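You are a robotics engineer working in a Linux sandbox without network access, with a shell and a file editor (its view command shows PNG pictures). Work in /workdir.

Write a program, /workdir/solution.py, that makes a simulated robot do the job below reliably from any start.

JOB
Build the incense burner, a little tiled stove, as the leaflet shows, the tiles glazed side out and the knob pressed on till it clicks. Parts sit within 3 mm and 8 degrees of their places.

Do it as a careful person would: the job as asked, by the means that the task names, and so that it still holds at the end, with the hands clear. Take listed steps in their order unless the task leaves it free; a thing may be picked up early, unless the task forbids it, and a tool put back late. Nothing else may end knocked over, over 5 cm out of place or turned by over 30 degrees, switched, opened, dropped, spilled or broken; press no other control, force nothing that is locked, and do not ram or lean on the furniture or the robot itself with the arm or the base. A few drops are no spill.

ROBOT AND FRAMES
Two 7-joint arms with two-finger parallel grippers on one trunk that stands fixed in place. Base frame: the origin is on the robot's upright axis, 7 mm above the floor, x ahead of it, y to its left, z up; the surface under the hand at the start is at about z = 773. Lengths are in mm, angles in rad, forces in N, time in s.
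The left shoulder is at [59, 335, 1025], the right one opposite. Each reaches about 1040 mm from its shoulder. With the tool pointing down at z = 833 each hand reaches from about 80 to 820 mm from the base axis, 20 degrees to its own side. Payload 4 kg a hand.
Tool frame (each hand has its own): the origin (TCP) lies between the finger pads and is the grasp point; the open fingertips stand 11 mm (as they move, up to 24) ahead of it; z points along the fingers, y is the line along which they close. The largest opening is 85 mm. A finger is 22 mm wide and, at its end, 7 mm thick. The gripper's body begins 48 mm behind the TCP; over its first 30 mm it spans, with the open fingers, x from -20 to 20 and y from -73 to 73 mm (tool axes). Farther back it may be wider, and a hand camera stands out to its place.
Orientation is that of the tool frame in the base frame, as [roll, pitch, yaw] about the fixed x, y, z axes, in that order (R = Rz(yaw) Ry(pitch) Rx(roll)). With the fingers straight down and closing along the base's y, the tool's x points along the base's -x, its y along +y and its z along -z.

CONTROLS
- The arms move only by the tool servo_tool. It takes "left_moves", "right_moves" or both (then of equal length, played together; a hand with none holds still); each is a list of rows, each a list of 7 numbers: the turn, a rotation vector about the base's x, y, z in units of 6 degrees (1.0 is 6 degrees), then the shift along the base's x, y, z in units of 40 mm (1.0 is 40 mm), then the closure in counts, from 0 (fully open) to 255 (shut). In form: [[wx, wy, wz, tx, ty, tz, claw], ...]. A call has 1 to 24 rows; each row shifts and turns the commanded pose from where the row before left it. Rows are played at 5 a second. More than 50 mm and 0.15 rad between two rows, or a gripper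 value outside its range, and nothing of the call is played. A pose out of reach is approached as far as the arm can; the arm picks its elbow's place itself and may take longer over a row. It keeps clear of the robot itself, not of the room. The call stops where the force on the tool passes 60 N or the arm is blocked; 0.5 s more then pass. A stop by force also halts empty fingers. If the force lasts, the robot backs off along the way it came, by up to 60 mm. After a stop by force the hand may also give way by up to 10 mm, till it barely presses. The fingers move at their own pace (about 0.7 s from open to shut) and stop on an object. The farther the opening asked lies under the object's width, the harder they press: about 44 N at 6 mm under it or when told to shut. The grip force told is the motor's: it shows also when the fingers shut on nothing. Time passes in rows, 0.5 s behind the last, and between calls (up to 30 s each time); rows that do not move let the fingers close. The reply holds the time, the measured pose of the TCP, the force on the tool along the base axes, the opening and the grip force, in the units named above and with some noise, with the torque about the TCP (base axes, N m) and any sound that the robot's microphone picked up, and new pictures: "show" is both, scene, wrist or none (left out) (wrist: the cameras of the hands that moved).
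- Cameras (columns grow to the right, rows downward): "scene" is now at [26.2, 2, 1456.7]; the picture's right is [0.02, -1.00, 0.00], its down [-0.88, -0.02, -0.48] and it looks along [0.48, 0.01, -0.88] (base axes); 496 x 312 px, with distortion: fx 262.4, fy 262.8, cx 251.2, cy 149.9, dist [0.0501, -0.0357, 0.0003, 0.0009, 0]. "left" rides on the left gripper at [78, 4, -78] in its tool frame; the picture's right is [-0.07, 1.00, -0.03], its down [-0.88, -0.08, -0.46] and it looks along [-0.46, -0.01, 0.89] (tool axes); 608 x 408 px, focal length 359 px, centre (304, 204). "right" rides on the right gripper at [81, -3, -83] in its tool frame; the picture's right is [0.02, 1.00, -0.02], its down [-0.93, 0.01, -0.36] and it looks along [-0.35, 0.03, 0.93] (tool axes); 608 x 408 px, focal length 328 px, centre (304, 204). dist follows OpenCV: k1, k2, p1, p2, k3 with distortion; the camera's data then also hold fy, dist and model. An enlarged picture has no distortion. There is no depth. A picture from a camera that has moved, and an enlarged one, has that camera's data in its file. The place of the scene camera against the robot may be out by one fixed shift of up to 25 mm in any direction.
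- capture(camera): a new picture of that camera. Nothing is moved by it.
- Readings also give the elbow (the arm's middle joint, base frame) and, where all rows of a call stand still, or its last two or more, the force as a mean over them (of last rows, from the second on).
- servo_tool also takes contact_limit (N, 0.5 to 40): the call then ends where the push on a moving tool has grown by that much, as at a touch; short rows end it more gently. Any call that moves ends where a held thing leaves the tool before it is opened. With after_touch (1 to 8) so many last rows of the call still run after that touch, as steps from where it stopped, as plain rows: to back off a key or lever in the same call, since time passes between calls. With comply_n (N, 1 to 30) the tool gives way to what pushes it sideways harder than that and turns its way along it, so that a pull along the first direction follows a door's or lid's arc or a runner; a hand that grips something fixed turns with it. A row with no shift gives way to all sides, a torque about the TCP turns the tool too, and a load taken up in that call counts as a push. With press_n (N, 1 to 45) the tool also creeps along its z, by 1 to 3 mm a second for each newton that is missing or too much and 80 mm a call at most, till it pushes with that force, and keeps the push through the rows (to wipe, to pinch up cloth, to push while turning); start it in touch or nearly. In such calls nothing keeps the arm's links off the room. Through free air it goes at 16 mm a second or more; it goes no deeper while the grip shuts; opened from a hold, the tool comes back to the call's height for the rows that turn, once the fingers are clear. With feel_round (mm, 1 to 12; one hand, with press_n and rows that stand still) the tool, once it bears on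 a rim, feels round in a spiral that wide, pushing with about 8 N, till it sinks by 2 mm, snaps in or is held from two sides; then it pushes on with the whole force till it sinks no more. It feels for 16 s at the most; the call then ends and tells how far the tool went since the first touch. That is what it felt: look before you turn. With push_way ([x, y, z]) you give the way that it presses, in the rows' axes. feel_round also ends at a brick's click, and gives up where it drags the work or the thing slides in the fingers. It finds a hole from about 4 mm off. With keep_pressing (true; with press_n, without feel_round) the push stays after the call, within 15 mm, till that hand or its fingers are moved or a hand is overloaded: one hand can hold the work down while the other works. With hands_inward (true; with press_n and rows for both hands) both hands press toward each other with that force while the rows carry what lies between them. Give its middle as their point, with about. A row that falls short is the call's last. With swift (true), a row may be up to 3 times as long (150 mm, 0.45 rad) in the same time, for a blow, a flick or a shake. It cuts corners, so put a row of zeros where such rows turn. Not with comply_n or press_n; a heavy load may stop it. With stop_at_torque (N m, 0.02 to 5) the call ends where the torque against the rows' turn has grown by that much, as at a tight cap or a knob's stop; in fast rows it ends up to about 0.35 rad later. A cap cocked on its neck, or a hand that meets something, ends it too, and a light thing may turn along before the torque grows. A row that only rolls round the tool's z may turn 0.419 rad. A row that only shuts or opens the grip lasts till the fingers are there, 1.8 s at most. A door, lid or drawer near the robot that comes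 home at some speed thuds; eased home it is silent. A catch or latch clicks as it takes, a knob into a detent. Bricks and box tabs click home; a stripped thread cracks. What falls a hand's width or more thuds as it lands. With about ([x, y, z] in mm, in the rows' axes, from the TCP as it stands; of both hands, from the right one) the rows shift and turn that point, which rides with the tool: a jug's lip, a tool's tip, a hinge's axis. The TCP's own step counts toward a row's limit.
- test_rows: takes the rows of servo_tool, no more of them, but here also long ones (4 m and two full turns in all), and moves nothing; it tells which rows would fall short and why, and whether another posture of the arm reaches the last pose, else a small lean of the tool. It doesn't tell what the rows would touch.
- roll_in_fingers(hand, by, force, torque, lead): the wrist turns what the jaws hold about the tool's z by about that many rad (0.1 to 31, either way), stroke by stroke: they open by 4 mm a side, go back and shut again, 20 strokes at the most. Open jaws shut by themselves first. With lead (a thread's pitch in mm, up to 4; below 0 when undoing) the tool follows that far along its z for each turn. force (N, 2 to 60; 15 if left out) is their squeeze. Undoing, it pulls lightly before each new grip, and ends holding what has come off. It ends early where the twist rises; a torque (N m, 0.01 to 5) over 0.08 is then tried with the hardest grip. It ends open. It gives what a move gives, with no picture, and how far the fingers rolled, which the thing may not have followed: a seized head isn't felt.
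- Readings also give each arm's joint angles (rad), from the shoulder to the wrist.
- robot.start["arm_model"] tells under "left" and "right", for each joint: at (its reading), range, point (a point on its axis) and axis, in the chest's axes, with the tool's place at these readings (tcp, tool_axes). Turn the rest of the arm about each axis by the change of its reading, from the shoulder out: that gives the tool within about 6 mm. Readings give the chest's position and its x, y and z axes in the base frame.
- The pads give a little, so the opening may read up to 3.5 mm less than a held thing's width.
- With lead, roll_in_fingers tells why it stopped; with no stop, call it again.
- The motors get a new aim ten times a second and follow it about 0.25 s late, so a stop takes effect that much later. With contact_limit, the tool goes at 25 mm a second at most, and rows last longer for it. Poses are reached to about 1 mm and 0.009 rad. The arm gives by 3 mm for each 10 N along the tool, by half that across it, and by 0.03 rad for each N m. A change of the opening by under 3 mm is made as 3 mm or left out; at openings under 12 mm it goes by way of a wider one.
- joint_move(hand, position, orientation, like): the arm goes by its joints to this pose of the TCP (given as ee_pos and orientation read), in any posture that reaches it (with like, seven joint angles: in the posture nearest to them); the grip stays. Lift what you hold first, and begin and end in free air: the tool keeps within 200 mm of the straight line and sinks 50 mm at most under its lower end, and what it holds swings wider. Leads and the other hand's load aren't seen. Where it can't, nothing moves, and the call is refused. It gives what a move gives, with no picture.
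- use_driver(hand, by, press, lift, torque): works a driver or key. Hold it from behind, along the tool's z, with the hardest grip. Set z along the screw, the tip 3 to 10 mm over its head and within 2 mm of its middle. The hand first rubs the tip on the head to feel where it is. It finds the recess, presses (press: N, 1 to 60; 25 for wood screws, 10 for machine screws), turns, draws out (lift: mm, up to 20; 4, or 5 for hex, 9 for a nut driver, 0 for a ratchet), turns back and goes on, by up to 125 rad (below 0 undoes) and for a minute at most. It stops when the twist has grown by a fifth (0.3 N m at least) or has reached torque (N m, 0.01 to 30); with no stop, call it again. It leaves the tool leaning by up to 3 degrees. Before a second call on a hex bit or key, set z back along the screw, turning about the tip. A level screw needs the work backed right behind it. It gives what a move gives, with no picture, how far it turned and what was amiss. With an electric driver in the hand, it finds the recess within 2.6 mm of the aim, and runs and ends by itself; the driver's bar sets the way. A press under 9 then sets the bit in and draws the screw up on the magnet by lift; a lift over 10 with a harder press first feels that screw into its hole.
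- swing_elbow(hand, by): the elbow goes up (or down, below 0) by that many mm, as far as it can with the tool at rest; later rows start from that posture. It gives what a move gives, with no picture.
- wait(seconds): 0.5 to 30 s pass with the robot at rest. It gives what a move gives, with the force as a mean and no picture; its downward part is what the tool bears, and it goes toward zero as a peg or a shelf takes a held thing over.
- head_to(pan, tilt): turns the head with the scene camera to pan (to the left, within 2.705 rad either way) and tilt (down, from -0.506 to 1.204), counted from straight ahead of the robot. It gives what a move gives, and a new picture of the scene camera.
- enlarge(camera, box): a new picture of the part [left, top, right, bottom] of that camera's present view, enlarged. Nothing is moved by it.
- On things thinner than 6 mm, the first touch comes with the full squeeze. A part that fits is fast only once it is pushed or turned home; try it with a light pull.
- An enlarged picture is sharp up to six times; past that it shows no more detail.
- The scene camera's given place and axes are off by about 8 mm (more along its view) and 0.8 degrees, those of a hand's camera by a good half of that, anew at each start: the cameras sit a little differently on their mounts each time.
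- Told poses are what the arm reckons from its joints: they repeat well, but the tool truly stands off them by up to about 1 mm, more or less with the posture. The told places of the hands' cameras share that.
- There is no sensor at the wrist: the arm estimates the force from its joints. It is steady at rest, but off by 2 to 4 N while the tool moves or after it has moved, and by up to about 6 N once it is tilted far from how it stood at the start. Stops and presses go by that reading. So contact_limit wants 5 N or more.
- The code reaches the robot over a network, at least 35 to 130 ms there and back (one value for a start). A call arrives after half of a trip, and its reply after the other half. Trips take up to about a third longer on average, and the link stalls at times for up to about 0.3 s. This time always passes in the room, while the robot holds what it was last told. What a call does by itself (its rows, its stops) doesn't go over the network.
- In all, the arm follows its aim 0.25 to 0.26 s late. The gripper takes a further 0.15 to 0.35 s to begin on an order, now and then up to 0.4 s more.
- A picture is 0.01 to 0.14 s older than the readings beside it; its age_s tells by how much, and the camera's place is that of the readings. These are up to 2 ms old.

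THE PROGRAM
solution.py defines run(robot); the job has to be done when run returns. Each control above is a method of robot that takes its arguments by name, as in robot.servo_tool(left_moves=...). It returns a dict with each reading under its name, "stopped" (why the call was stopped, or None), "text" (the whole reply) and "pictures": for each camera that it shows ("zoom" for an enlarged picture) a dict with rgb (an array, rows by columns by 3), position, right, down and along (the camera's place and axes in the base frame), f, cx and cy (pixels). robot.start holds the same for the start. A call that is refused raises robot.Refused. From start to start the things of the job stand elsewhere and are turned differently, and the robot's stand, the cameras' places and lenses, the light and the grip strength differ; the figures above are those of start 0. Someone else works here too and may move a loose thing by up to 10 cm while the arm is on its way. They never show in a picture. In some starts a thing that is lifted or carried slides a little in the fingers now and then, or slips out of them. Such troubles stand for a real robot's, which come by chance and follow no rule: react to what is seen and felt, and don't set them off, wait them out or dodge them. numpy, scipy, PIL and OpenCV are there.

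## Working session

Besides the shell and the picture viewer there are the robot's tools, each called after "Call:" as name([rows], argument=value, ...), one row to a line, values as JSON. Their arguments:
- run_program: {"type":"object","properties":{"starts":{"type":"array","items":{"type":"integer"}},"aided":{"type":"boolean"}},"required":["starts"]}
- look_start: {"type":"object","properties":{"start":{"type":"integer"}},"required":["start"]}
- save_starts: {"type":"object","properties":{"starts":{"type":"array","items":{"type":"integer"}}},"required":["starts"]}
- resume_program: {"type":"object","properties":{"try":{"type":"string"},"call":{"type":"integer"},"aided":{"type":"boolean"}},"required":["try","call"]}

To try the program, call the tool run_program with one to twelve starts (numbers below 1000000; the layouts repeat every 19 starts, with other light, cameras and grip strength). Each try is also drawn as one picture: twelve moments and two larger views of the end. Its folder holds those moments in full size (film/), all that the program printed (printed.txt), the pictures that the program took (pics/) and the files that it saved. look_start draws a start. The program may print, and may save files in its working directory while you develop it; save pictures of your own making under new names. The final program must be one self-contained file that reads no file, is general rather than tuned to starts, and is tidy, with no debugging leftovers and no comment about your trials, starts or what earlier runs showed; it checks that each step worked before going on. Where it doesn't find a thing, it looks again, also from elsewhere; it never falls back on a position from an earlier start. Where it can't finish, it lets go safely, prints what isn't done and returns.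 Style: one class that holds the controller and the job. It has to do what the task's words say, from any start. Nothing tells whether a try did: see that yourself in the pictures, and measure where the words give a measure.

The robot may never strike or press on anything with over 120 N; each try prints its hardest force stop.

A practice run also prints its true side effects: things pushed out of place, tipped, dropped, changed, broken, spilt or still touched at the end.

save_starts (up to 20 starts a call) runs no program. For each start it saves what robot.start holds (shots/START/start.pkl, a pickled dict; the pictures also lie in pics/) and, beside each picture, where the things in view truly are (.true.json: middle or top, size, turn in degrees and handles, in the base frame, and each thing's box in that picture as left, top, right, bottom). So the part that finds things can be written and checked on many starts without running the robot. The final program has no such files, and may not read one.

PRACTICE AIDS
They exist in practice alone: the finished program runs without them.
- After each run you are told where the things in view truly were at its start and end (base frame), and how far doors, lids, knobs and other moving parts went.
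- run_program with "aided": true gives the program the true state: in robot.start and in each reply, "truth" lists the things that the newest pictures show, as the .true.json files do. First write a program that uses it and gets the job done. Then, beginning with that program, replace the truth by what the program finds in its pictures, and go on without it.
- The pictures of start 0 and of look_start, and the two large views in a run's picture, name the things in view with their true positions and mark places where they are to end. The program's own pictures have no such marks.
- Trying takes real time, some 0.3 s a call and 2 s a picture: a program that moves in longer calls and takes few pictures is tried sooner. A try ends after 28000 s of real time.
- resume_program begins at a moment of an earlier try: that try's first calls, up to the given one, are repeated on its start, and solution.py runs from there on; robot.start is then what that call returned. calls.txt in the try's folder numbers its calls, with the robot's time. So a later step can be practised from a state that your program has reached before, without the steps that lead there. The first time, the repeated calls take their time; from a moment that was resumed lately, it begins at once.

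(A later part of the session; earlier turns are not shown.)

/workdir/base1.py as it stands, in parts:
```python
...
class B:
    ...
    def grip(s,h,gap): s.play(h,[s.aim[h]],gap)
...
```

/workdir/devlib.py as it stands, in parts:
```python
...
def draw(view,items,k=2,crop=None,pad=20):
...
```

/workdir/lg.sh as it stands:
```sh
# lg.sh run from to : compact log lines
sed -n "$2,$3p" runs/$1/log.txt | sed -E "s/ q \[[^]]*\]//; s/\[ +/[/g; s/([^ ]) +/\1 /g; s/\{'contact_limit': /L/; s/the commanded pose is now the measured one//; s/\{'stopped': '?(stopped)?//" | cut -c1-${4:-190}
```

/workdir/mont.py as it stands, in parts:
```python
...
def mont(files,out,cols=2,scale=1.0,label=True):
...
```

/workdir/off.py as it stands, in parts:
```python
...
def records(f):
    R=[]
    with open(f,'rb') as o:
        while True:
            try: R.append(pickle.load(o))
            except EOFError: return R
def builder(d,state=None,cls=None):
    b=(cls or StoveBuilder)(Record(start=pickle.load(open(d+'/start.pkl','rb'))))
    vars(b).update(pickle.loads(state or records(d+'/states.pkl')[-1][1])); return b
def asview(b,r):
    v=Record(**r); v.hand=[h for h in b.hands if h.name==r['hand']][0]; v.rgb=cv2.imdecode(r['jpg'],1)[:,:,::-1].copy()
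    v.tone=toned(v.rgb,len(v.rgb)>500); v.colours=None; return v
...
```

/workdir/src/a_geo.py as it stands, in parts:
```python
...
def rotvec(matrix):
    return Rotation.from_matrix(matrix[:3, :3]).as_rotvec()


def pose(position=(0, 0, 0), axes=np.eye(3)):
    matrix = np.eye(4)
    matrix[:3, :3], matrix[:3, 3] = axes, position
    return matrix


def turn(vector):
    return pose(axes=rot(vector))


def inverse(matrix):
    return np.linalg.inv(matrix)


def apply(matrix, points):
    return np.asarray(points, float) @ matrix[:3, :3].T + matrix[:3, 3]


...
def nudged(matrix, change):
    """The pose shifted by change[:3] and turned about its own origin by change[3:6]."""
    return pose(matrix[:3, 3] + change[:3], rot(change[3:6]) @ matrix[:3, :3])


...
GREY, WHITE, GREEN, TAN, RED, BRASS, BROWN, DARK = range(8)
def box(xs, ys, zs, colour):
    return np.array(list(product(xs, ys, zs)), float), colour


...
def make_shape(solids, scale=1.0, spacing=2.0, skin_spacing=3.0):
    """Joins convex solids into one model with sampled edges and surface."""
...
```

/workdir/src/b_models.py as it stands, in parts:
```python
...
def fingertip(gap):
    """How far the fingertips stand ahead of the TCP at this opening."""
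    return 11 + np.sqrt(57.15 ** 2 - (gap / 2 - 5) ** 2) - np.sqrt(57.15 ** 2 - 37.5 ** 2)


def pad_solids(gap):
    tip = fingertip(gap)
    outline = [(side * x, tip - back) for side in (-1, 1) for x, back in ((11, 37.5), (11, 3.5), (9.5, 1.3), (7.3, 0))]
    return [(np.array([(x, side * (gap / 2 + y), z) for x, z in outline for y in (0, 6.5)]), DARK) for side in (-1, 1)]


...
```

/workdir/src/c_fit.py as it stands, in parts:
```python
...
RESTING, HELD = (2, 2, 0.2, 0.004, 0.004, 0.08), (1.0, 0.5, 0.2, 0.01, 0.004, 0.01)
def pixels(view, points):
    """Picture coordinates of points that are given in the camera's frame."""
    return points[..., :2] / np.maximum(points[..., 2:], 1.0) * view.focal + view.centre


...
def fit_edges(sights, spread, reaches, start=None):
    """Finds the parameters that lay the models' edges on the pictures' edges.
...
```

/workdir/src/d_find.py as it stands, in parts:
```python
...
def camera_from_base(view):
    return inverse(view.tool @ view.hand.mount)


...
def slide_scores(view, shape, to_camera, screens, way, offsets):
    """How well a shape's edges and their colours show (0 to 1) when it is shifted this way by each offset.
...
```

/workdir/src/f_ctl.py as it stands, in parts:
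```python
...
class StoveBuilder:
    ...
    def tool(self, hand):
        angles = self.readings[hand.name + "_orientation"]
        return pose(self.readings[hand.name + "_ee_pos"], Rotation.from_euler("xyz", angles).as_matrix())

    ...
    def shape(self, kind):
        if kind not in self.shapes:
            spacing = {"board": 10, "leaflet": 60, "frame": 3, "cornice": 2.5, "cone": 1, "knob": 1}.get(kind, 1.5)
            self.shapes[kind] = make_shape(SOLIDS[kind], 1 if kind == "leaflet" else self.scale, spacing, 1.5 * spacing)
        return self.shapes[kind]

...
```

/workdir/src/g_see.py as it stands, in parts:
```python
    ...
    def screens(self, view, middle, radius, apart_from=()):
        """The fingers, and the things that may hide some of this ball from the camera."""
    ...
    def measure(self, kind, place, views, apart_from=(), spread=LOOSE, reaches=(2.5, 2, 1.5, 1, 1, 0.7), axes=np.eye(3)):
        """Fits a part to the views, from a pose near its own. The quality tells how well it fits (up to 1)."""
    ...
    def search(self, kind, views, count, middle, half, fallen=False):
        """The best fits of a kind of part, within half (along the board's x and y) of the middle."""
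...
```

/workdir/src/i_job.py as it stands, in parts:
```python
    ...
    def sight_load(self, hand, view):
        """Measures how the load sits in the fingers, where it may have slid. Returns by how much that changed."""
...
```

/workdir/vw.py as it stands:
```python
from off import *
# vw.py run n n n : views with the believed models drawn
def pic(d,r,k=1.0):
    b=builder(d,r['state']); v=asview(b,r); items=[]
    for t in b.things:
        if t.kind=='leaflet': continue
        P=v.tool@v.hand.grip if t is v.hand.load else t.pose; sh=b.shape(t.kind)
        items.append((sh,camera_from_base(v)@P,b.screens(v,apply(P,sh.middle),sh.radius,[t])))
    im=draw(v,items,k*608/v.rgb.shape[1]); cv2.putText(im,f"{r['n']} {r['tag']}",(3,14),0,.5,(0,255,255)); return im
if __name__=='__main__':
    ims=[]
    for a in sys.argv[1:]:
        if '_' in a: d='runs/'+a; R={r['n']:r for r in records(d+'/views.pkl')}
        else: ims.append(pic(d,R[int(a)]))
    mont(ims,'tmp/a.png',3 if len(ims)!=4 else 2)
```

```bash
cd /workdir; grep -n -E '^fill|^ put' runs/013_start0/log.txt | sed -n 6,16p | cut -c1-100; sh lg.sh 013_start0 140 185 150 | grep -v -E 'sight_load'; echo; sh lg.sh 013_start0 285 390 150 | grep -E 'L7|<fit|view'
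```

```text
132: put #147 <left> <lower front left door door>
147:fill #159 <lower front right tile tile>
156: put #166 <right> <lower front right tile tile>
244: put #223 <right> <free spot>
257:fill #234 <lower front right tile tile>
265: put #240 <right> <lower front right tile tile>
280:fill #253 <lower right tile tile>
288: put #260 <right> <lower right tile tile>
372:fill #317 <lower back right tile tile>
381: put #325 <left> <lower back right tile tile>
395:fill #336 <lower back left tile tile>
   . l #152 1 [522.58 25.08 932.41] err [0.02 0.02 -0.21] F [0.7, -2.7, -0.4] gap 8.8 43.8 t 206.7 L8} 
   . l #154 46 [522.58 25.08 842.75] err [0.52 0.22 3.15] F [-0.7, 0.3, 0.5] gap 8.8 43.7 t 217.4 L7} "stopped in row 22 (left hand): the force on the
   . l #155 1 [522.58 25.08 845.9 ] err [0.52 0.22 0. ] F [-0.6, 0.2, 0.3] gap 8.8 43.4 t 218.1 
   . l #156 1 [522.58 25.08 845.9 ] err [0.12 0.22 0. ] F [-0.8, -0.8, -0.3] gap 19.6 0.1 t 219.3 
   . l #157 7 [522.58 25.08 928.76] err [-0.18 0.22 -0.06] F [-0.3, -1.9, 0.2] gap 19.6 0.0 t 221.4 
   view 31 put
  = measure <fit door q0.74 s0.96 c0.80 n78 v[-0.13 0.48 0. -0. 0. 0.04] [521.66 25.63 797.16] z[0. -0. 1.] y162.5> 0.0s
fill #159 <lower front right tile tile>
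 pick #159 <plan right <tile [416.78 175.58 781.46] z[0. -0. 1.] y86.6> to lower front right tile cost 0.6 w8.0 gap20 [0. 0. 48.42] z[0. 0. -1.] y-0.0
   . l #160 14 [388.7 535.3 1054.9] err [-0.2 -0.1 -0.4] F [-0.9, -0.6, -0.5] gap 19.6 0.0 t 226.2 
   . r #161 20 [416.79 175.53 889.88] err [-0.69 0.67 -0.28] F [0.5, -0.2, 0.3] gap 20.0 0.0 t 230.8 
   view 32 pick
  = measure <fit tile q0.51 s0.62 c0.78 n132 v[0.5 -0.28 0.01 0. 0. -0.01] [417.26 175.24 781.47] z[0. -0. 1.] y86.0> 0.0s
   . r #164 7 [417.32 175.24 829.89] err [-0.52 0.16 -0.89] F [-0.6, 0.2, 0.3] gap 20.0 0.0 t 235.0 L8} 
   . r #165 1 [417.32 175.24 829.89] err [-0.52 0.06 -0.69] F [-0.6, 0.2, 0.6] gap 8.0 44.4 t 236.2 
   . r #166 5 [417.32 175.24 889.89] err [0.38 0.66 -0.19] F [-0.3, 0.8, -0.8] gap 8.0 43.6 t 237.9 
 put #166 <right> <lower front right tile tile>
   . r #167 15 [470.36 43.2 949.84] err [0.04 -0.1 -0.34] F [-0.2, 0.1, -1.7] gap 7.6 44.3 t 241.5 
   view 33 put
  = measure <fit frame q0.70 s0.85 c0.63 n1011 v[-0.47 0.05 -0. -0. 0. -0. ] [489.47 16.71 781.26] z[0. 0. 1.] y160.4> 0.1s
   = measure <fit tile q0.29 s0.42 c0.62 n73 v[0.09 0.06 0. -0. 0. 0. ] [469.91 43.33 897.57] z[0. -0. 1.] y160.4> 0.0s
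   = improve <fit tile q0.61 s0.80 c0.71 n106 v[-0.07 -1.4 0.14 0. 0.01 0.05] [470.87 45.29 897.71] z[0.01 -0. 1. ] y163.2> 0.1s
   . r #170 2 [468.55 41.51 941.98] err [-0.45 -0.41 -0.68] F [-0.7, 0.6, -0.9] gap 7.6 44.3 t 243.8 L8} 
   view 34 put
  = measure <fit frame q0.71 s0.85 c0.66 n1015 v[-0.22 0.3 -0. -0. -0. 0. ] [489.28 17.01 781.26] z[-0. 0. 1.] y160.5> 0.1s
   = measure <fit tile q0.58 s0.74 c0.76 n105 v[0.09 0.02 0. -0. 0. -0. ] [468.77 42.96 889.55] z[0.01 0. 1. ] y160.6> 0.0s
   . r #173 2 [468.38 41.76 934.97] err [0.42 0.94 -0.07] F [-0.1, 0.8, -0.9] gap 7.6 43.6 t 246.1 L8} 
   . r #174 1 [468.38 41.76 934.97] err [-0.08 -0.46 0.23] F [-0.5, 0.3, -1.4] gap 7.6 43.8 t 246.8 L8} 
   . r #175 47 [468.38 41.76 844.89] err [0.02 -0.46 82.51] F [1.5, 1.6, -0.3] gap 7.6 43.6 t 248.9 L7} "stopped in row 8 (right hand): the force on t
   . r #176 3 [468.38 41.76 943.97] err [0.12 0.24 0.13] F [-0.3, -0.7, -1.0] gap 7.6 44.1 t 250.1 
   view 35 put
  = measure <fit frame q0.68 s0.83 c0.63 n1021 v[0.36 0.03 -0. -0. -0. -0. ] [489.63 17.04 781.26] z[-0. 0. 1.] y160.5> 0.1s
   = measure <fit tile q0.59 s0.75 c0.76 n105 v[-0.02 -0.02 -0. -0. 0. -0. ] [470.23 43.45 892.08] z[-0. 0. 1.] y160.6> 0.0s
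   . r #179 2 [468.74 41.83 934.97] err [0.26 -0.23 -0.17] F [0.5, -0.7, -0.4] gap 7.6 43.3 t 252.3 L8} 
   . r #180 46 [468.74 41.83 845.28] err [-0.04 -0.23 82.12] F [0.0, 0.6, 1.1] gap 7.6 44.1 t 254.4 L7} "stopped in row 8 (right hand): the force on t
   . r #181 3 [468.74 41.83 943.97] err [-0.24 -0.53 -0.37] F [0.1, 0.5, -1.3] gap 7.6 43.6 t 255.6 
   view 36 put
  = measure <fit frame q0.70 s0.84 c0.66 n1034 v[-0.29 -0.04 -0. -0. -0. 0. ] [489.35 16.98 781.26] z[-0. 0. 1.] y160.5> 0.1s
   = measure <fit tile q0.60 s0.77 c0.76 n105 v[0.06 -0. 0. -0. 0. -0. ] [469.41 42.99 891.84] z[0. 0. 1.] y160.7> 0.0s

   view 48 put
  = measure <fit frame q0.60 s0.80 c0.49 n1274 v[1.54 0.6 -0. -0. 0. 0. ] [491.24 17.58 781.25] z[0. 0. 1.] y160.5> 0.1s
   = measure <fit tile q0.25 s0.38 c0.51 n80 v[-0.08 0.11 -0. -0. -0. 0. ] [434.84 26.68 892.89] z[-0.01 -0. 1. ] y-109.7> 0.0s
   = improve <fit tile q0.68 s0.89 c0.80 n76 v[1.16 -0.47 0.13 0.02 0.02 0. ] [435.58 26.57 896.52] z[0.01 -0.02 1. ] y-109.5> 0.1s
   view 49 put
  = measure <fit frame q0.57 s0.79 c0.46 n1180 v[0.21 -0.13 -0. -0. 0. 0. ] [491.45 17.46 781.25] z[0. 0. 1.] y160.5> 0.1s
   = measure <fit tile q0.66 s0.88 c0.78 n76 v[0.17 0.02 0. -0. 0. 0. ] [436.75 27.45 890.3 ] z[0. -0. 1.] y-109.5> 0.0s
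   . r #271 47 [435.15 28.77 850.62] err [0.45 0.63 82.28] F [0.3, -0.3, 0.9] gap 7.6 44.2 t 377.3 L7} "stopped in row 9 (right hand): the force on th
   view 50 put
  = measure <fit frame q0.59 s0.80 c0.48 n1195 v[-0.09 0.14 -0. -0. 0. -0. ] [491.39 17.62 781.25] z[0. 0. 1.] y160.5> 0.1s
   = measure <fit tile q0.61 s0.82 c0.76 n76 v[-0. 0.05 0. -0. 0. 0. ] [437.3 27.61 892.1 ] z[-0. 0. 1.] y-109.5> 0.0s
   . r #276 46 [435.02 28.92 851.06] err [-0.32 -1.12 81.24] F [-0.9, -0.6, 0.1] gap 7.6 44.2 t 382.8 L7} "stopped in row 8 (right hand): the force on
   view 51 put
  = measure <fit frame q0.58 s0.79 c0.49 n1182 v[0.08 0.11 -0. -0. 0. -0. ] [491.46 17.71 781.25] z[0. 0. 1.] y160.5> 0.1s
   = measure <fit tile q0.61 s0.81 c0.76 n76 v[0.04 -0.01 0. -0. 0. 0. ] [436.7 28.37 892.01] z[0. -0. 1.] y-109.0> 0.0s
   . r #282 46 [435.39 29.76 851.58] err [0.91 0.64 81.42] F [-1.0, 1.6, 0.3] gap 7.6 44.4 t 389.1 L7} "stopped in row 8 (right hand): the force on th
   view 52 put
  = measure <fit frame q0.63 s0.86 c0.49 n1171 v[0.08 -0.19 -0. -0. 0. 0. ] [491.54 17.5 781.25] z[0. 0. 1.] y160.5> 0.1s
   = measure <fit tile q0.61 s0.82 c0.76 n76 v[-0.02 -0.01 0. -0. -0. 0. ] [437.31 28.92 892.33] z[0. -0. 1.] y-109.5> 0.0s
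   . r #289 46 [434.97 28.07 850.98] err [0.13 -0.67 80.82] F [-0.9, -0.2, -0.3] gap 7.6 43.8 t 396.2 L7} "stopped in row 8 (right hand): the force on
   view 53 put
  = measure <fit frame q0.57 s0.80 c0.46 n1203 v[-0.28 0.02 -0. -0. 0. -0. ] [491.22 17.53 781.25] z[0. 0. 1.] y160.5> 0.1s
   = measure <fit tile q0.60 s0.81 c0.74 n76 v[0.01 0.02 0. -0. -0. 0. ] [436.66 27.03 891.81] z[-0. 0. 1.] y-109.6> 0.0s
   . r #295 47 [434.03 29.15 850.96] err [0.47 -0.95 81.44] F [-2.4, -3.4, 0.9] gap 7.6 44.0 t 402.6 L7} "stopped in row 8 (right hand): the force on 
   view 54 put
  = measure <fit frame q0.56 s0.75 c0.49 n1188 v[0.38 0.02 -0. -0. 0. -0. ] [491.64 17.57 781.24] z[0. 0. 1.] y160.4> 0.1s
   = measure <fit tile q0.60 s0.80 c0.76 n76 v[-0.09 0.01 -0. -0. -0. 0. ] [435.86 27.59 891.74] z[0. -0. 1.] y-109.6> 0.0s
   . r #301 47 [436.34 28.62 850.89] err [-0.34 -1.42 81.11] F [-0.6, -1.6, 0.9] gap 7.6 43.8 t 409.0 L7} "stopped in row 8 (right hand): the force on
   view 55 put
  = measure <fit frame q0.58 s0.80 c0.47 n1203 v[-0.23 0.06 -0. -0. 0. 0. ] [491.4 17.61 781.24] z[0. 0. 1.] y160.5> 0.1s
   = measure <fit tile q0.60 s0.80 c0.78 n76 v[0.1 -0. 0. -0. 0. 0. ] [437.73 27.97 892.11] z[-0. 0. 1.] y-109.3> 0.0s
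   . r #306 47 [435.69 30.39 850.81] err [0.81 0.51 82.19] F [1.0, -1.2, 0.8] gap 7.6 43.9 t 414.6 L7} "stopped in row 8 (right hand): the force on th
   view 56 put
  = measure <fit frame q0.61 s0.82 c0.50 n1151 v[-0.15 -0.15 -0. -0. 0. -0. ] [491.23 17.46 781.24] z[0. 0. 1.] y160.4> 0.1s
   = measure <fit tile q0.61 s0.81 c0.78 n76 v[-0.03 -0.02 0. -0. -0. 0. ] [437.47 28.84 891.99] z[0. -0. 1.] y-109.3> 0.0s
   . r #312 46 [434.54 27.25 851.14] err [0.76 -0.45 -0.04] F [2.0, -4.3, -0.4] gap 8.0 43.8 t 428.3 L7} 
   view 57 put
  = measure <fit tile q0.68 s0.92 c0.84 n57 v[0.2 0.36 -0. 0. 0. -0.01] [437.14 27.83 797.23] z[0. 0. 1.] y-110.0> 0.0s
   view 58 pick
  = measure <fit tile q0.78 s0.94 c0.81 n131 v[-0.71 0.7 -0.01 0. 0. 0. ] [492.01 304.57 781.67] z[0. -0. 1.] y86.5> 0.0s
   view 59 put
  = measure <fit frame q0.64 s0.87 c0.49 n634 v[-1.85 -0.41 -0. 0. -0. 0. ] [489.44 17.14 781.24] z[-0. -0. 1.] y160.5> 0.1s
   = measure <fit tile q0.78 s0.98 c0.90 n75 v[0.07 -0.12 0. -0. -0. -0. ] [453.13 -6.85 902.49] z[0.01 0. 1. ] y-19.5> 0.0s
   . l #331 46 [452.01 -7.96 842.02] err [0.69 -0.24 3.88] F [0.1, -1.8, 5.4] gap 7.6 43.1 t 467.4 L7} 
```

```bash
cd /workdir; python vw.py 013_start0 32 33 34 47 48 49 50 56 57; sh lg.sh 013_start0 280 290 150
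```

```text
fill #253 <lower right tile tile>
 pick #253 <plan right <tile [459.94 -273.13 782.24] z[-0. 0. 1.] y86.9> to lower right tile cost 2.1 w8.0 gap20 [0. 0. 51.41] z[0. 0. -1.] y180.0>
   . r #255 34 [459.93 -273.06 893.65] err [0.07 -0.54 1.25] F [-0.6, -0.5, -1.4] gap 19.6 0.1 t 355.6 
   view 47 pick
  = measure <fit tile q0.68 s0.82 c0.81 n132 v[-0.39 -0.65 -0. 0. -0. -0.03] [459.55 -273.71 782.24] z[-0. -0. 1.] y85.1> 0.0s
   . r #258 8 [459.54 -273.71 833.65] err [0.06 -0.19 0.55] F [0.6, 0.3, 0.4] gap 19.6 0.1 t 359.8 L8} 
   . r #259 1 [459.54 -273.71 833.65] err [0.26 -0.19 0.55] F [0.4, 0.7, -0.2] gap 8.0 43.8 t 361.0 
   . r #260 5 [459.54 -273.71 893.65] err [0.26 -0.29 0.25] F [-0.4, 0.4, -1.1] gap 8.0 43.8 t 362.6 
 put #260 <right> <lower right tile tile>
   . r #262 25 [435.31 27.26 953.95] err [-0.91 0.04 0.05] F [0.5, -0.7, -0.6] gap 8.0 43.7 t 368.8 
   view 48 put
```

View /workdir/tmp/a.png

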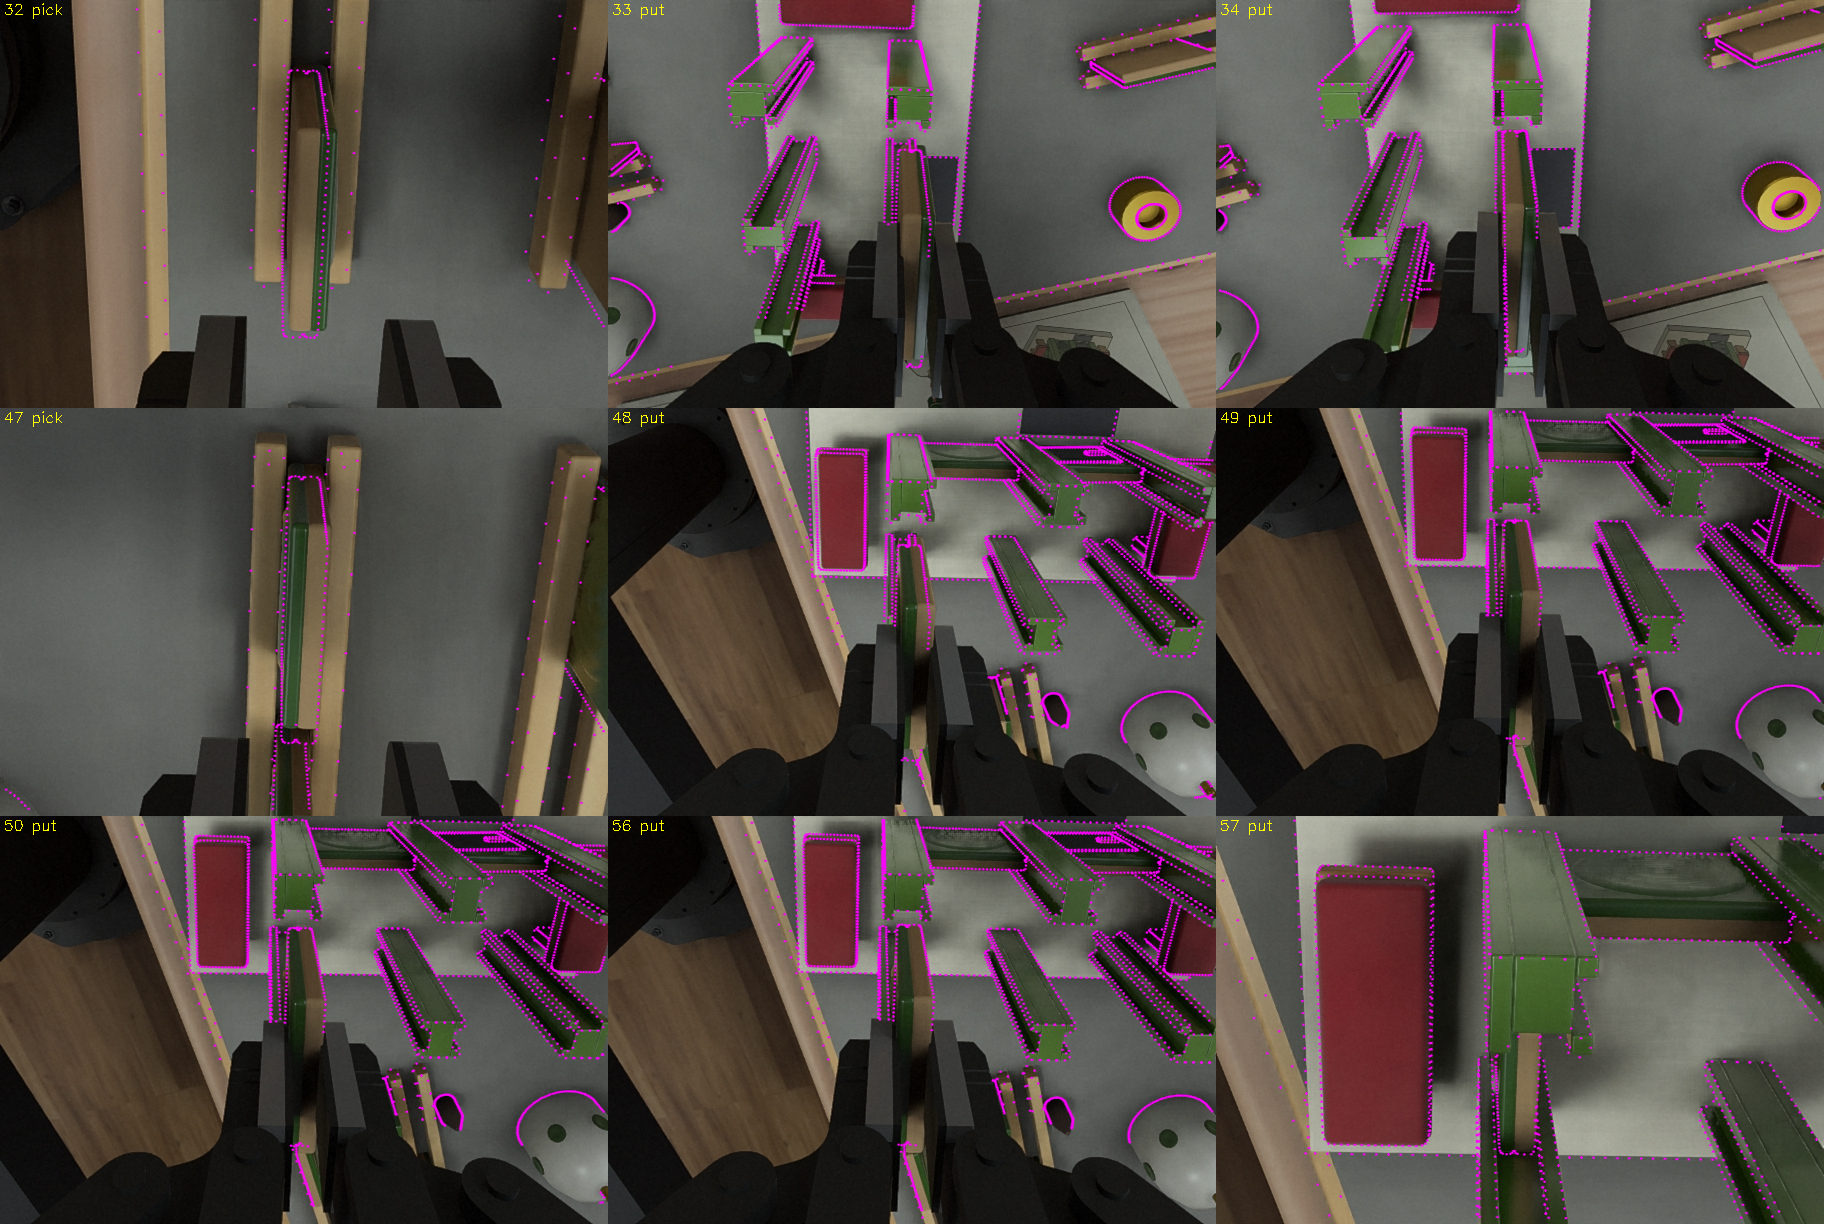

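```bash
cd /workdir; cat > t19.py <<'E'
from off import *
import re
np.set_printoptions(precision=2,suppress=True,linewidth=250)
# collect first sight view of each put, with the true slide from the last touch
D=[]
for s in (0,1,2,3,4,5,6,8):
    d=f'runs/013_start{s}'; R={r['n']:r for r in records(d+'/views.pkl')}
    puts=[]
    for l in open(d+'/log.txt'):
        if m:=re.match(r' +put #\d+ <\w+> <(.*)>',l): puts.append(dict(free=m[1]=='free spot',views=[],h=None,open=True))
        elif re.match(r' *(pick|fill|recover) ',l) and puts: puts[-1]['open']=False
        elif puts and puts[-1]['open']:
            p=puts[-1]
            if m:=re.match(r' +view (\d+) put',l): p['views'].append(int(m[1]))
            if "'contact_limit': 7" in l:
                z=float(re.search(r'\[([^\]]*)\]',l)[1].split()[2]); e=float(re.search(r'err \[([^\]]*)\]',l)[1].split()[2]); p['z']=z+e; p['h']=e-(12 if p['free'] else 4)
    for p in puts:
        if p['h'] is None or p['h']>9: continue
        r=R[p['views'][0]]; b=builder(d,r['state']); v=asview(b,r); h=v.hand
        depth=0 if p['free'] else [x for x in b.seats if not x.done][0].depth
        slide=p['z']-(h.aim[2,3]-depth-22)
        if s==8 and h.load.kind=='knob' and len([1 for x in D if x[0]==d and x[3]=='knob'])>2: continue
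        D.append((d,r,slide,h.load.kind))
pickle.dump(D,open('tmp/slides.pkl','wb'))
for d,r,s,k in D: 
    if abs(s)>1.8: print(d,r['n'],k,round(s,1))
print(len(D))
E
python t19.py
```

```text
runs/013_start0 25 bench 2.5
runs/013_start0 48 tile 2.0
runs/013_start0 89 cornice 3.7
runs/013_start0 104 knob 4.1
runs/013_start0 107 knob 3.4
runs/013_start1 86 knob 2.8
runs/013_start2 77 knob 1.9
runs/013_start3 25 bench 7.5
runs/013_start3 64 tile -1.8
runs/013_start3 91 knob 2.1
runs/013_start4 50 tile 5.3
runs/013_start4 63 tile 9.9
runs/013_start4 72 dish 1.9
runs/013_start4 84 knob 2.1
runs/013_start5 30 bench 6.4
runs/013_start5 39 bench 1.9
runs/013_start5 51 bench 2.0
runs/013_start5 87 tile 2.1
runs/013_start5 120 knob 2.1
runs/013_start8 40 tile 2.1
167
```

```bash
cd /workdir; cat > t20.py <<'E'
from off import *
np.set_printoptions(precision=2,suppress=True,linewidth=250)
D=pickle.load(open('tmp/slides.pkl','rb'))
for d,r,true,kind in D:
    if (d[-1],r['n']) in (('3',25),('5',30),('5',42)): true=0
    b=builder(d,r['state']); v=asview(b,r); h=v.hand; part=h.load; place=v.tool@h.grip
    g=h.grip.copy(); b.sight_load(h,v); est=(place-v.tool@h.grip)[2,3]; h.grip=g
    if abs(est-true)>2.2 or abs(true)>3:
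        q=[b.measure(kind,pose(-Z*s)@place,[v],[part],HELD,(1.5,1,.7,.5),v.tool[:3,:3]) for s in range(-4,13,1)]
        print(d[-1],r['n'],kind,'true %.1f est %.1f'%(true,est))
        print('  q',np.array([round(100*f.quality) for f in q]))
        print('  x',np.array([f.values[0] for f in q]).round(1))
        sh=b.shape(kind); cam=camera_from_base(v); sc=b.screens(v,apply(place,sh.middle),sh.radius+15,[part])
        for P in (place,q[4].pose):
            print('  s',(100*slide_scores(v,sh,cam@P,sc,-cam[:3,2],np.arange(-4,13,.5))).round().astype(int))
E
python t20.py
```

```text
0 42 tile true -1.4 est 2.8
  q [53 54 55 59 61 61 62 64 62 55 54 50 52 51 50 49 49]
  x [ 0.1  0.2  0.2  0.2  0.2  0.2  0.1 -0.1 -0.   0.1  0.1  0.1  0.1  0.1  0.1  0.1  0.1]
  s [ 5  4  3  4  4  7 15 16 13 14 20 20 20 25 27 23 17 12  5  3  3  3  3  3  3  3  3  3  3  2  3  2  2  3]
  s [ 4  3  4  5  5  9 14 15 14 20 22 19 21 26 23 17 12  5  3  3  3  3  3  3  3  3  3  3  2  3  3  3  3  3]
0 48 tile true 2.0 est 9.8
  q [27 26 25 27 28 24 27 27 22 30 28 25 26 26 24 25 25]
  x [-0.   0.   0.  -0.   0.  -0.  -0.   0.  -0.   0.1  0.1 -0.2  0.1  0.  -0.1  0.2 -0. ]
  s [ 2  2  2  2  2  3  3  3  2  2  2  3  3  3  4  5  4  5  8  8  8  9  9  7  5  7  9 12 12  5  5  4  4  4]
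  s [ 2  2  2  2  2  3  3  3  2  2  2  2  2  3  4  5  4  5  9  8  8  9  9  7  5  7  9 11 11  5  5  4  4  4]
0 89 cornice true 3.7 est 0.1
  q [26 30 39 49 80 86 65 38 32 31 31 38 40 42 36 22 24]
  x [-0.3 -0.  -0.3  0.5  0.  -0.5 -0.7 -0.7 -0.1 -0.2  0.3  0.2 -0.3 -0.5 -1.  -0.5 -0.5]
  s [15 14 14 16 19 25 40 54 59 58 54 43 32 24 22 23 24 23 22 19 17 17 18 17 14 13 10  8  8  8  8  8  8  8]
  s [14 14 14 15 18 25 42 55 59 59 54 41 31 23 22 23 24 23 21 18 17 17 17 16 14 12  9  8  8  8  8  8  8  8]
0 104 knob true 4.1 est -1.7
  q [54 58 60 63 61 61 52 45 28 27 24 26 29 30 28 27 26]
  x [-0.4 -0.1  0.1  0.3  0.6  0.8  1.   1.1  0.1  0.2 -0.4 -0.1  0.1  0.4  0.5  0.6  0.6]
  s [15 17 20 23 22 19 17 15 14 12 12 10 10  9  9  9  9  9  8  7  8  9 10  9  5  4  4  4  4  4  4  4  4  4]
  s [10 10 12 14 15 21 24 26 25 21 17 16 14 12 11 10  9  7  8  8  8  8  7  6  7  9  8  6  4  4  4  5  5  4]
0 107 knob true 3.4 est -0.0
  q [26 30 44 47 43 36 36 35 34 16 19 22 27 27 24 22 21]
  x [ 0.1  0.3  0.5  0.4 -0.3 -0.2 -0.1 -0.  -0.4 -0.1  0.1  0.1  0.2 -0.1 -0.1 -0.1 -0.1]
  s [ 8  8  9 11 12 12 14 17 18 15 17 13 10  9  8  9  6  4  3  4  5  6  9 11 13 13 13 10  8  5  4  2  3  3]
  s [ 7  8  8  9 11 12 12 14 16 18 17 16 12 10  9  8 10  9  7  4  4  5  7  9 11 13 13 13 11  8  6  4  2  3]
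1 45 tile true 1.5 est -1.6
  q [69 68 68 68 60 68 61 69 70 73 67 66 68 66 70 63 58]
  x [ 0.2  0.1 -0.  -0.1  0.  -0.1  0.   0.2  0.  -0.2 -0.   0.4  0.1 -0.1 -0.1  0.   0.2]
  s [ 8 12 15 17 17 21 16 12 15 18 12  7  3  3  3  4  5  5  4  4  3  3  3  4  4  5  5  5  5  4  4  4  4  4]
  s [11 14 18 20 24 25 17 15 20 21 16  7  5  5  6  7  8  8  7  7  5  5  5  6  6  6  6  6  6  5  6  5  5  5]
1 86 knob true 2.8 est -0.0
  q [36 43 79 77 77 59 64 35 26 27 38 41 45 43 33 26 27]
  x [ 0.3  0.8  1.3  0.7  0.1 -0.4 -1.  -0.3  0.1 -0.   0.7  0.8  0.3 -0.3 -0.3  0.2 -0.1]
  s [ 9  9  6  7 13 21 33 39 39 34 29 19 10  8  6  4  6  8  5  6  7  9 15 26 32 33 31 25 14 10  8  7  6  5]
  s [ 9  9  5  8 13 25 35 41 39 33 25 14  9  8  4  5  7  7  5  6  7  9 17 29 33 33 30 22 11  9  8  7  6  5]
3 91 knob true 2.1 est -1.6
  q [47 75 75 73 70 30 25 13 33 33 31 33 33 20 22 16 15]
  x [ 0.7  1.1  0.4 -0.1 -0.8 -0.5 -0.3 -0.   1.1  0.6  0.6  0.  -0.6  0.2 -0.  -0.3 -0. ]
  s [15 18 21 30 27 30 30 23  9  6  7  7 11  7  4  2  4  8  9  7 14 17 17 18 20 12  8  5  5  5  5  4  3  3]
  s [15 16 15 17 25 26 26 29 27 22 13  7  6  7  7  5  3  2  5  8  8  5 12 17 17 18 16  8  6  6  5  5  6  4]
4 50 tile true 5.3 est 5.2
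  q [37 40 43 45 48 51 55 62 63 64 62 52 51 47 45 44 43]
  x [-0.2 -0.2 -0.1 -0.1 -0.1 -0.  -0.   0.  -0.  -0.3 -0.4 -0.1 -0.1 -0.1 -0.1 -0.2 -0.1]
  s [ 4  4  4  5  7  7  5  5  5  5  5  6  8 14 19 19 21 30 36 35 30 18  7  6  6  5  5  6  5  5  4  4  4  4]
  s [ 5  5  5  5  6  6  5  5  5  5  6  6  8 11 19 22 23 29 34 34 27 18  8  5  5  5  5  5  5  4  4  4  4  3]
4 63 tile true 9.9 est 5.2
  q [50 48 47 51 49 50 57 64 68 70 67 59 50 48 48 47 43]
  x [ 0.2  0.2  0.2  0.2  0.2  0.2  0.2  0.4  0.4  0.1 -0.   0.   0.2  0.2  0.2  0.1  0.1]
  s [ 4  4  4  4  5  5  4  4  4  6  9 12 11  9  9 13 20 29 35 35 24 16 14 11  9  7  5  4  4  4  4  4  5  4]
  s [ 3  4  4  6  6  5  4  4  6  7  9 12  9  9 13 18 26 35 35 32 23 16 12 11  9  7  5  5  5  5  5  5  5  5]
5 42 bench true 0.0 est -2.4
  q [58 76 86 83 67 48 39 29 36 40 38 22 19 19 17 17 18]
  x [ 1.   0.4 -0.3 -0.9 -1.5 -1.   1.2  0.6  0.  -0.5 -1.1 -0.8  0.   0.3  0.4 -0.1 -0.1]
  s [20 27 39 51 48 34 18  8  7  7 10 15 19 16 14 12  7  5  4  2  1  2  2  3  4  5  4  4  3  2  2  2  2  3]
  s [17 16 14 15 20 30 43 49 46 33 20 12  8  7  9 12 17 17 12 14 11  6  5  3  2  2  2  3  4  4  5  4  3  2]
5 120 knob true 2.1 est -1.6
  q [69 69 69 68 54 26 22 37 43 39 38 34 32 22 20 24 24]
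  x [ 1.1  0.5 -0.1 -0.6 -1.1 -0.3  0.1  0.7  0.9  0.4 -0.1 -0.5 -0.5 -0.   0.1  0.  -0.1]
  s [15 15 23 28 29 30 20 10  7  5  5  6  7  7  8  8 10 12 20 21 19 19 15  8  8  8  7  7  7  5  5  5  4  5]
  s [14  9 12 15 15 21 28 29 29 25 13  7  6  6  6  7  7  7  8 10 10 14 20 21 20 20 13  8  8  8  7  7  5  5]
```

```bash
cd /workdir; grep -n "def draw" -A16 devlib.py; cat > t21.py <<'E'
from off import *
d='runs/'+sys.argv[1]; R={r['n']:r for r in records(d+'/views.pkl')}; ims=[]
for n in sys.argv[2:]:
    r=R[int(n)]; b=builder(d,r['state']); v=asview(b,r); h=v.hand
    M=inverse(h.mount); sh=b.shape(h.load.kind); pads=make_shape(pad_solids(v.gap),spacing=1.5)
    k=3
    im=draw(v,[(sh,M@h.grip,[(pads,M,0)]),(pads,M,[(sh,M@h.grip,0)])],k)
    c=(pixels(v,apply(M@h.grip,sh.middle+8*Z))*k).astype(int); w=int(45*v.focal/130*k)
    im=np.pad(im,((w,w),(w,w),(0,0)))[c[1]:c[1]+2*w,c[0]+w//2:c[0]+w*3//2]
    ims.append(cv2.resize((255*(im/255.)**.6).astype(np.uint8),(450,900),interpolation=cv2.INTER_AREA))
mont(ims,'tmp/a.png',4)
E
python t21.py 013_start0 33 45 48 65; grep -E -B3 'view (45|65) ' runs/013_start0/log.txt | cut -c1-100
```

```text
43:def draw(view,items,k=2,crop=None,pad=20):
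44-    im=cv2.resize(view.rgb[:,:,::-1],None,fx=k,fy=k,interpolation=cv2.INTER_CUBIC); W=[]
45-    for shape,T,screens in items:
46-        i=visible_edges(view,shape,T,screens)
47-        if len(i)==0: continue
48-        w,a=edge_pixels(view,shape,T,i); W.append(w)
49-        for p in (w+.5)*k-.5: cv2.circle(im,(int(p[0]*8),int(p[1]*8)),5,(255,0,255),-1,cv2.LINE_AA,3)
50-    if crop and W:
51-        W=np.vstack(W)*k; lo=np.maximum(W.min(0)-pad,0).astype(int); hi=(W.max(0)+pad).astype(int)
52-        im=im[lo[1]:hi[1],lo[0]:hi[0]]
53-        if crop>1:
54-            f=crop/max(im.shape[:2]); im=cv2.resize(im,None,fx=f,fy=f,interpolation=cv2.INTER_AREA if f<1 else cv2.INTER_CUBIC)
55-    return im.copy()
56-def shapefit(builder,p0,pspread,sights,spread,reaches,start=None,spacing=2.0):
57-    """sights: (view, place(values), screens). fits shape params too."""
58-    names=list(p0); p=np.array([p0[n] for n in names],float); pin=p.copy(); ps=np.array([pspread.get(n,1.5) for n in names])
59-    spread=np.array(spread,float); x=np.zeros(len(spread)) if start is None else np.array(start,float)
   . r #240 5 [ 568.52 -278.2   889.83] err [ 0.38 -0.5  -0.23] F [-0.1, -2.2, -1.8] gap 8.0 44.2 q 
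 put #240 <right> <lower front right tile tile>
   . r #242 25 [470.06  43.74 950.07] err [ 0.04 -1.24 -0.27] F [-0.4, 1.0, -2.0] gap 7.6 44.0 q [ 0
   view 45 put
--
   . l #360 5 [402.56 316.   891.89] err [-0.66 -0.1   0.01] F [-0.6, -1.7, -3.3] gap 8.0 43.4 q [-0
 put #360 <left> <lower left tile tile>
   . l #361 13 [538.28  -9.46 953.39] err [ 0.12 -0.14  0.01] F [0.5, 0.4, 0.7] gap 7.6 43.8 q [ 0.2
   view 65 put
```

View /workdir/tmp/a.png

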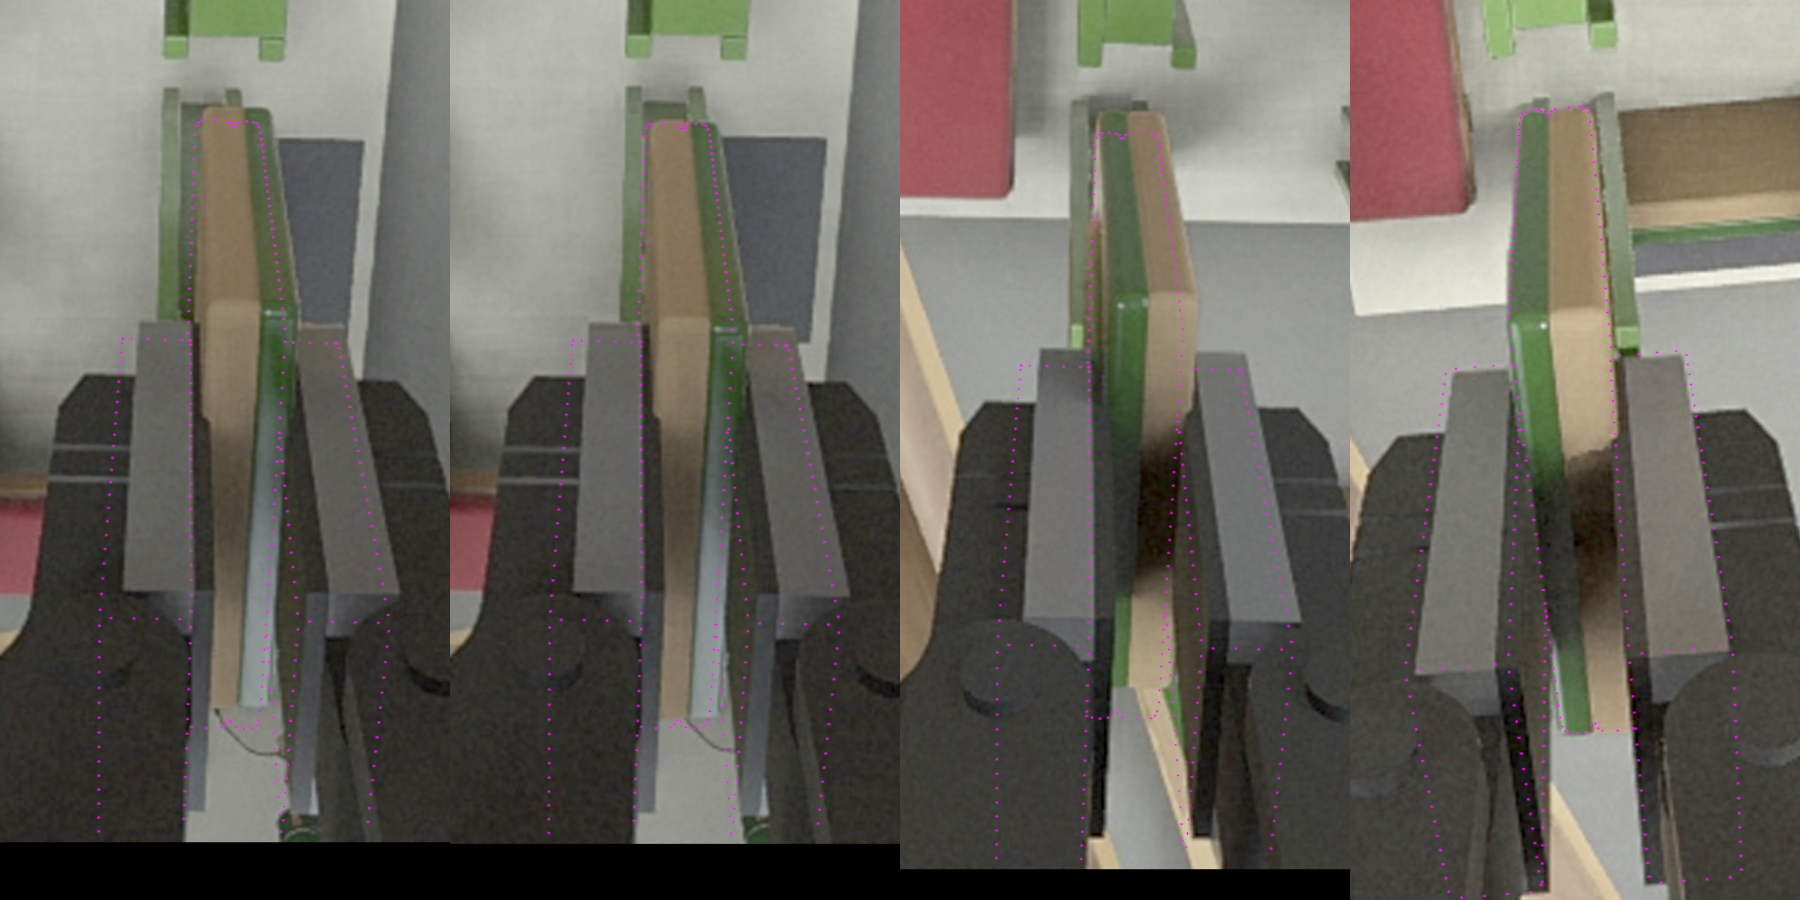

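```bash
cd /workdir; cat > t22.py <<'E'
from off import *
np.set_printoptions(precision=2,suppress=True,linewidth=250)
plate=make_shape([box((10.9,11),(-.5*5.6,.5*5.6),(-17,17),GREY)],spacing=1)
ALL=[]
for s in (0,1,2,3,4,5,6,8):
    d=f'runs/013_start{s}'; R=records(d+'/views.pkl'); b=builder(d)
    for h in b.hands:
        V=[asview(b,r) for r in R if r['hand']==h.name and r['tag'] in('pick','put','calibrate')][:45]
        def place(v,side,p):
            # p: mount shift 3, inner, width scale, length scale, tip slope, roll, gap scale
            g=v.gap
            return inverse(nudged(h.mount,np.r_[p[:3],0,0,0]))@turn(Z*p[7])@pose((0,side*(g/2*(1+p[8])+3.6+p[3]),fingertip(g)-20.5+p[6]*(fingertip(g)-fingertip(10))))@np.diag([1,1+p[4],1+p[5],1])
        S=[(v,plate,partial(place,v,side),[]) for v in V for side in(-1,1)]
        f=fit_edges(S,[2,2,2,1,.1,.05,.1,.02,.01],(2,2,1.5,1.5,1,1,.7,.5,.4))
        print(s,h.name[0],f.values,round(f.share,2),int(f.count),'told',(h.told_mount-h.mount)[:3,3],np.degrees(rotvec(h.told_mount@inverse(h.mount)))); ALL.append(f.values)
np.set_printoptions(precision=3)
print(np.median(ALL,0),np.std(ALL,0))
E
python t22.py
```

```text
0 l [-0.25 -0.15  0.67 -0.09 -0.1  -0.01 -0.06  0.    0.  ] 0.89 7187 told [ 5.34 -1.32 -6.08] [-0.09 -0.33 -0.27]
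0 r [-2.04 -1.08 -0.33 -0.08 -0.1  -0.02  0.15  0.    0.  ] 0.89 7994 told [-2.81  3.51  2.27] [-0.92  0.39  0.35]
1 l [-0.2  -0.39  0.68  0.17 -0.09 -0.   -0.05  0.01  0.  ] 0.78 5703 told [-1.4  -2.48  4.42] [0.5  0.14 0.07]
1 r [-0.87 -0.52  0.24 -0.16 -0.1  -0.01 -0.06  0.    0.  ] 0.77 6898 told [-4.17  0.34  5.66] [ 0.09  0.34 -0.25]
2 l [-0.94 -0.07  2.03 -0.44 -0.1  -0.01 -0.07 -0.    0.01] 0.83 4308 told [ 2.39 -1.74 -5.24] [-0.13 -0.09  0.03]
2 r [-0.48  0.39  1.67 -0.06 -0.09 -0.   -0.03 -0.01  0.01] 0.68 6105 told [ 3.56 -1.57 -0.13] [ 0.02  0.02 -0.1 ]
3 l [-0.18 -0.11  0.66 -0.02 -0.1  -0.   -0.04 -0.01  0.  ] 0.89 5532 told [ 3.02 -6.61 -6.96] [-0.12  0.02  0.67]
3 r [-0.64  0.01  1.5  -0.03 -0.09 -0.01 -0.05 -0.    0.01] 0.76 6780 told [10.42 -2.49  3.09] [-0.32 -0.11  0.  ]
4 l [-0.94  0.03  1.87 -0.24 -0.08 -0.   -0.05  0.    0.01] 0.84 5977 told [  6.95   0.71 -16.63] [-0.46  0.01  0.24]
4 r [-0.83  0.16  1.88 -0.28 -0.1  -0.01 -0.05  0.    0.01] 0.78 2927 told [ 1.14 -2.33  2.21] [ 0.5  -0.16  0.21]
5 l [ 0.18  0.2   1.24 -0.31 -0.1  -0.   -0.04  0.    0.  ] 0.64 7569 told [ 9.03  0.18 -4.88] [-0.29 -0.41 -0.27]
5 r [-1.43 -0.42  2.74 -0.45 -0.11 -0.02 -0.05  0.    0.01] 0.61 6752 told [-2.09 -5.63 -1.14] [ 0.59 -0.18  0.16]
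6 l [-0.7   0.09  0.29 -0.26 -0.11 -0.01 -0.06 -0.    0.  ] 0.93 4351 told [-5.8  -4.58  5.71] [-0.22  0.32  0.08]
6 r [-0.41 -0.68 -0.23  0.01 -0.08 -0.01 -0.07  0.01  0.  ] 0.71 5221 told [-3.38  0.1   0.75] [-0.47  0.21  0.15]
8 l [-1.57 -0.01  2.89 -0.6  -0.11 -0.01 -0.06 -0.    0.01] 0.81 5689 told [-0.53 -0.74  0.49] [-0.08 -0.32 -0.07]
8 r [-1.55  0.15  2.09 -0.5  -0.1  -0.01 -0.06 -0.    0.01] 0.73 5002 told [ 3.1   0.82 -7.3 ] [ 0.32 -0.03  0.41]
[-0.766 -0.04   1.37  -0.201 -0.098 -0.008 -0.054  0.001  0.005] [0.583 0.368 0.964 0.207 0.009 0.006 0.05  0.005 0.003]
```

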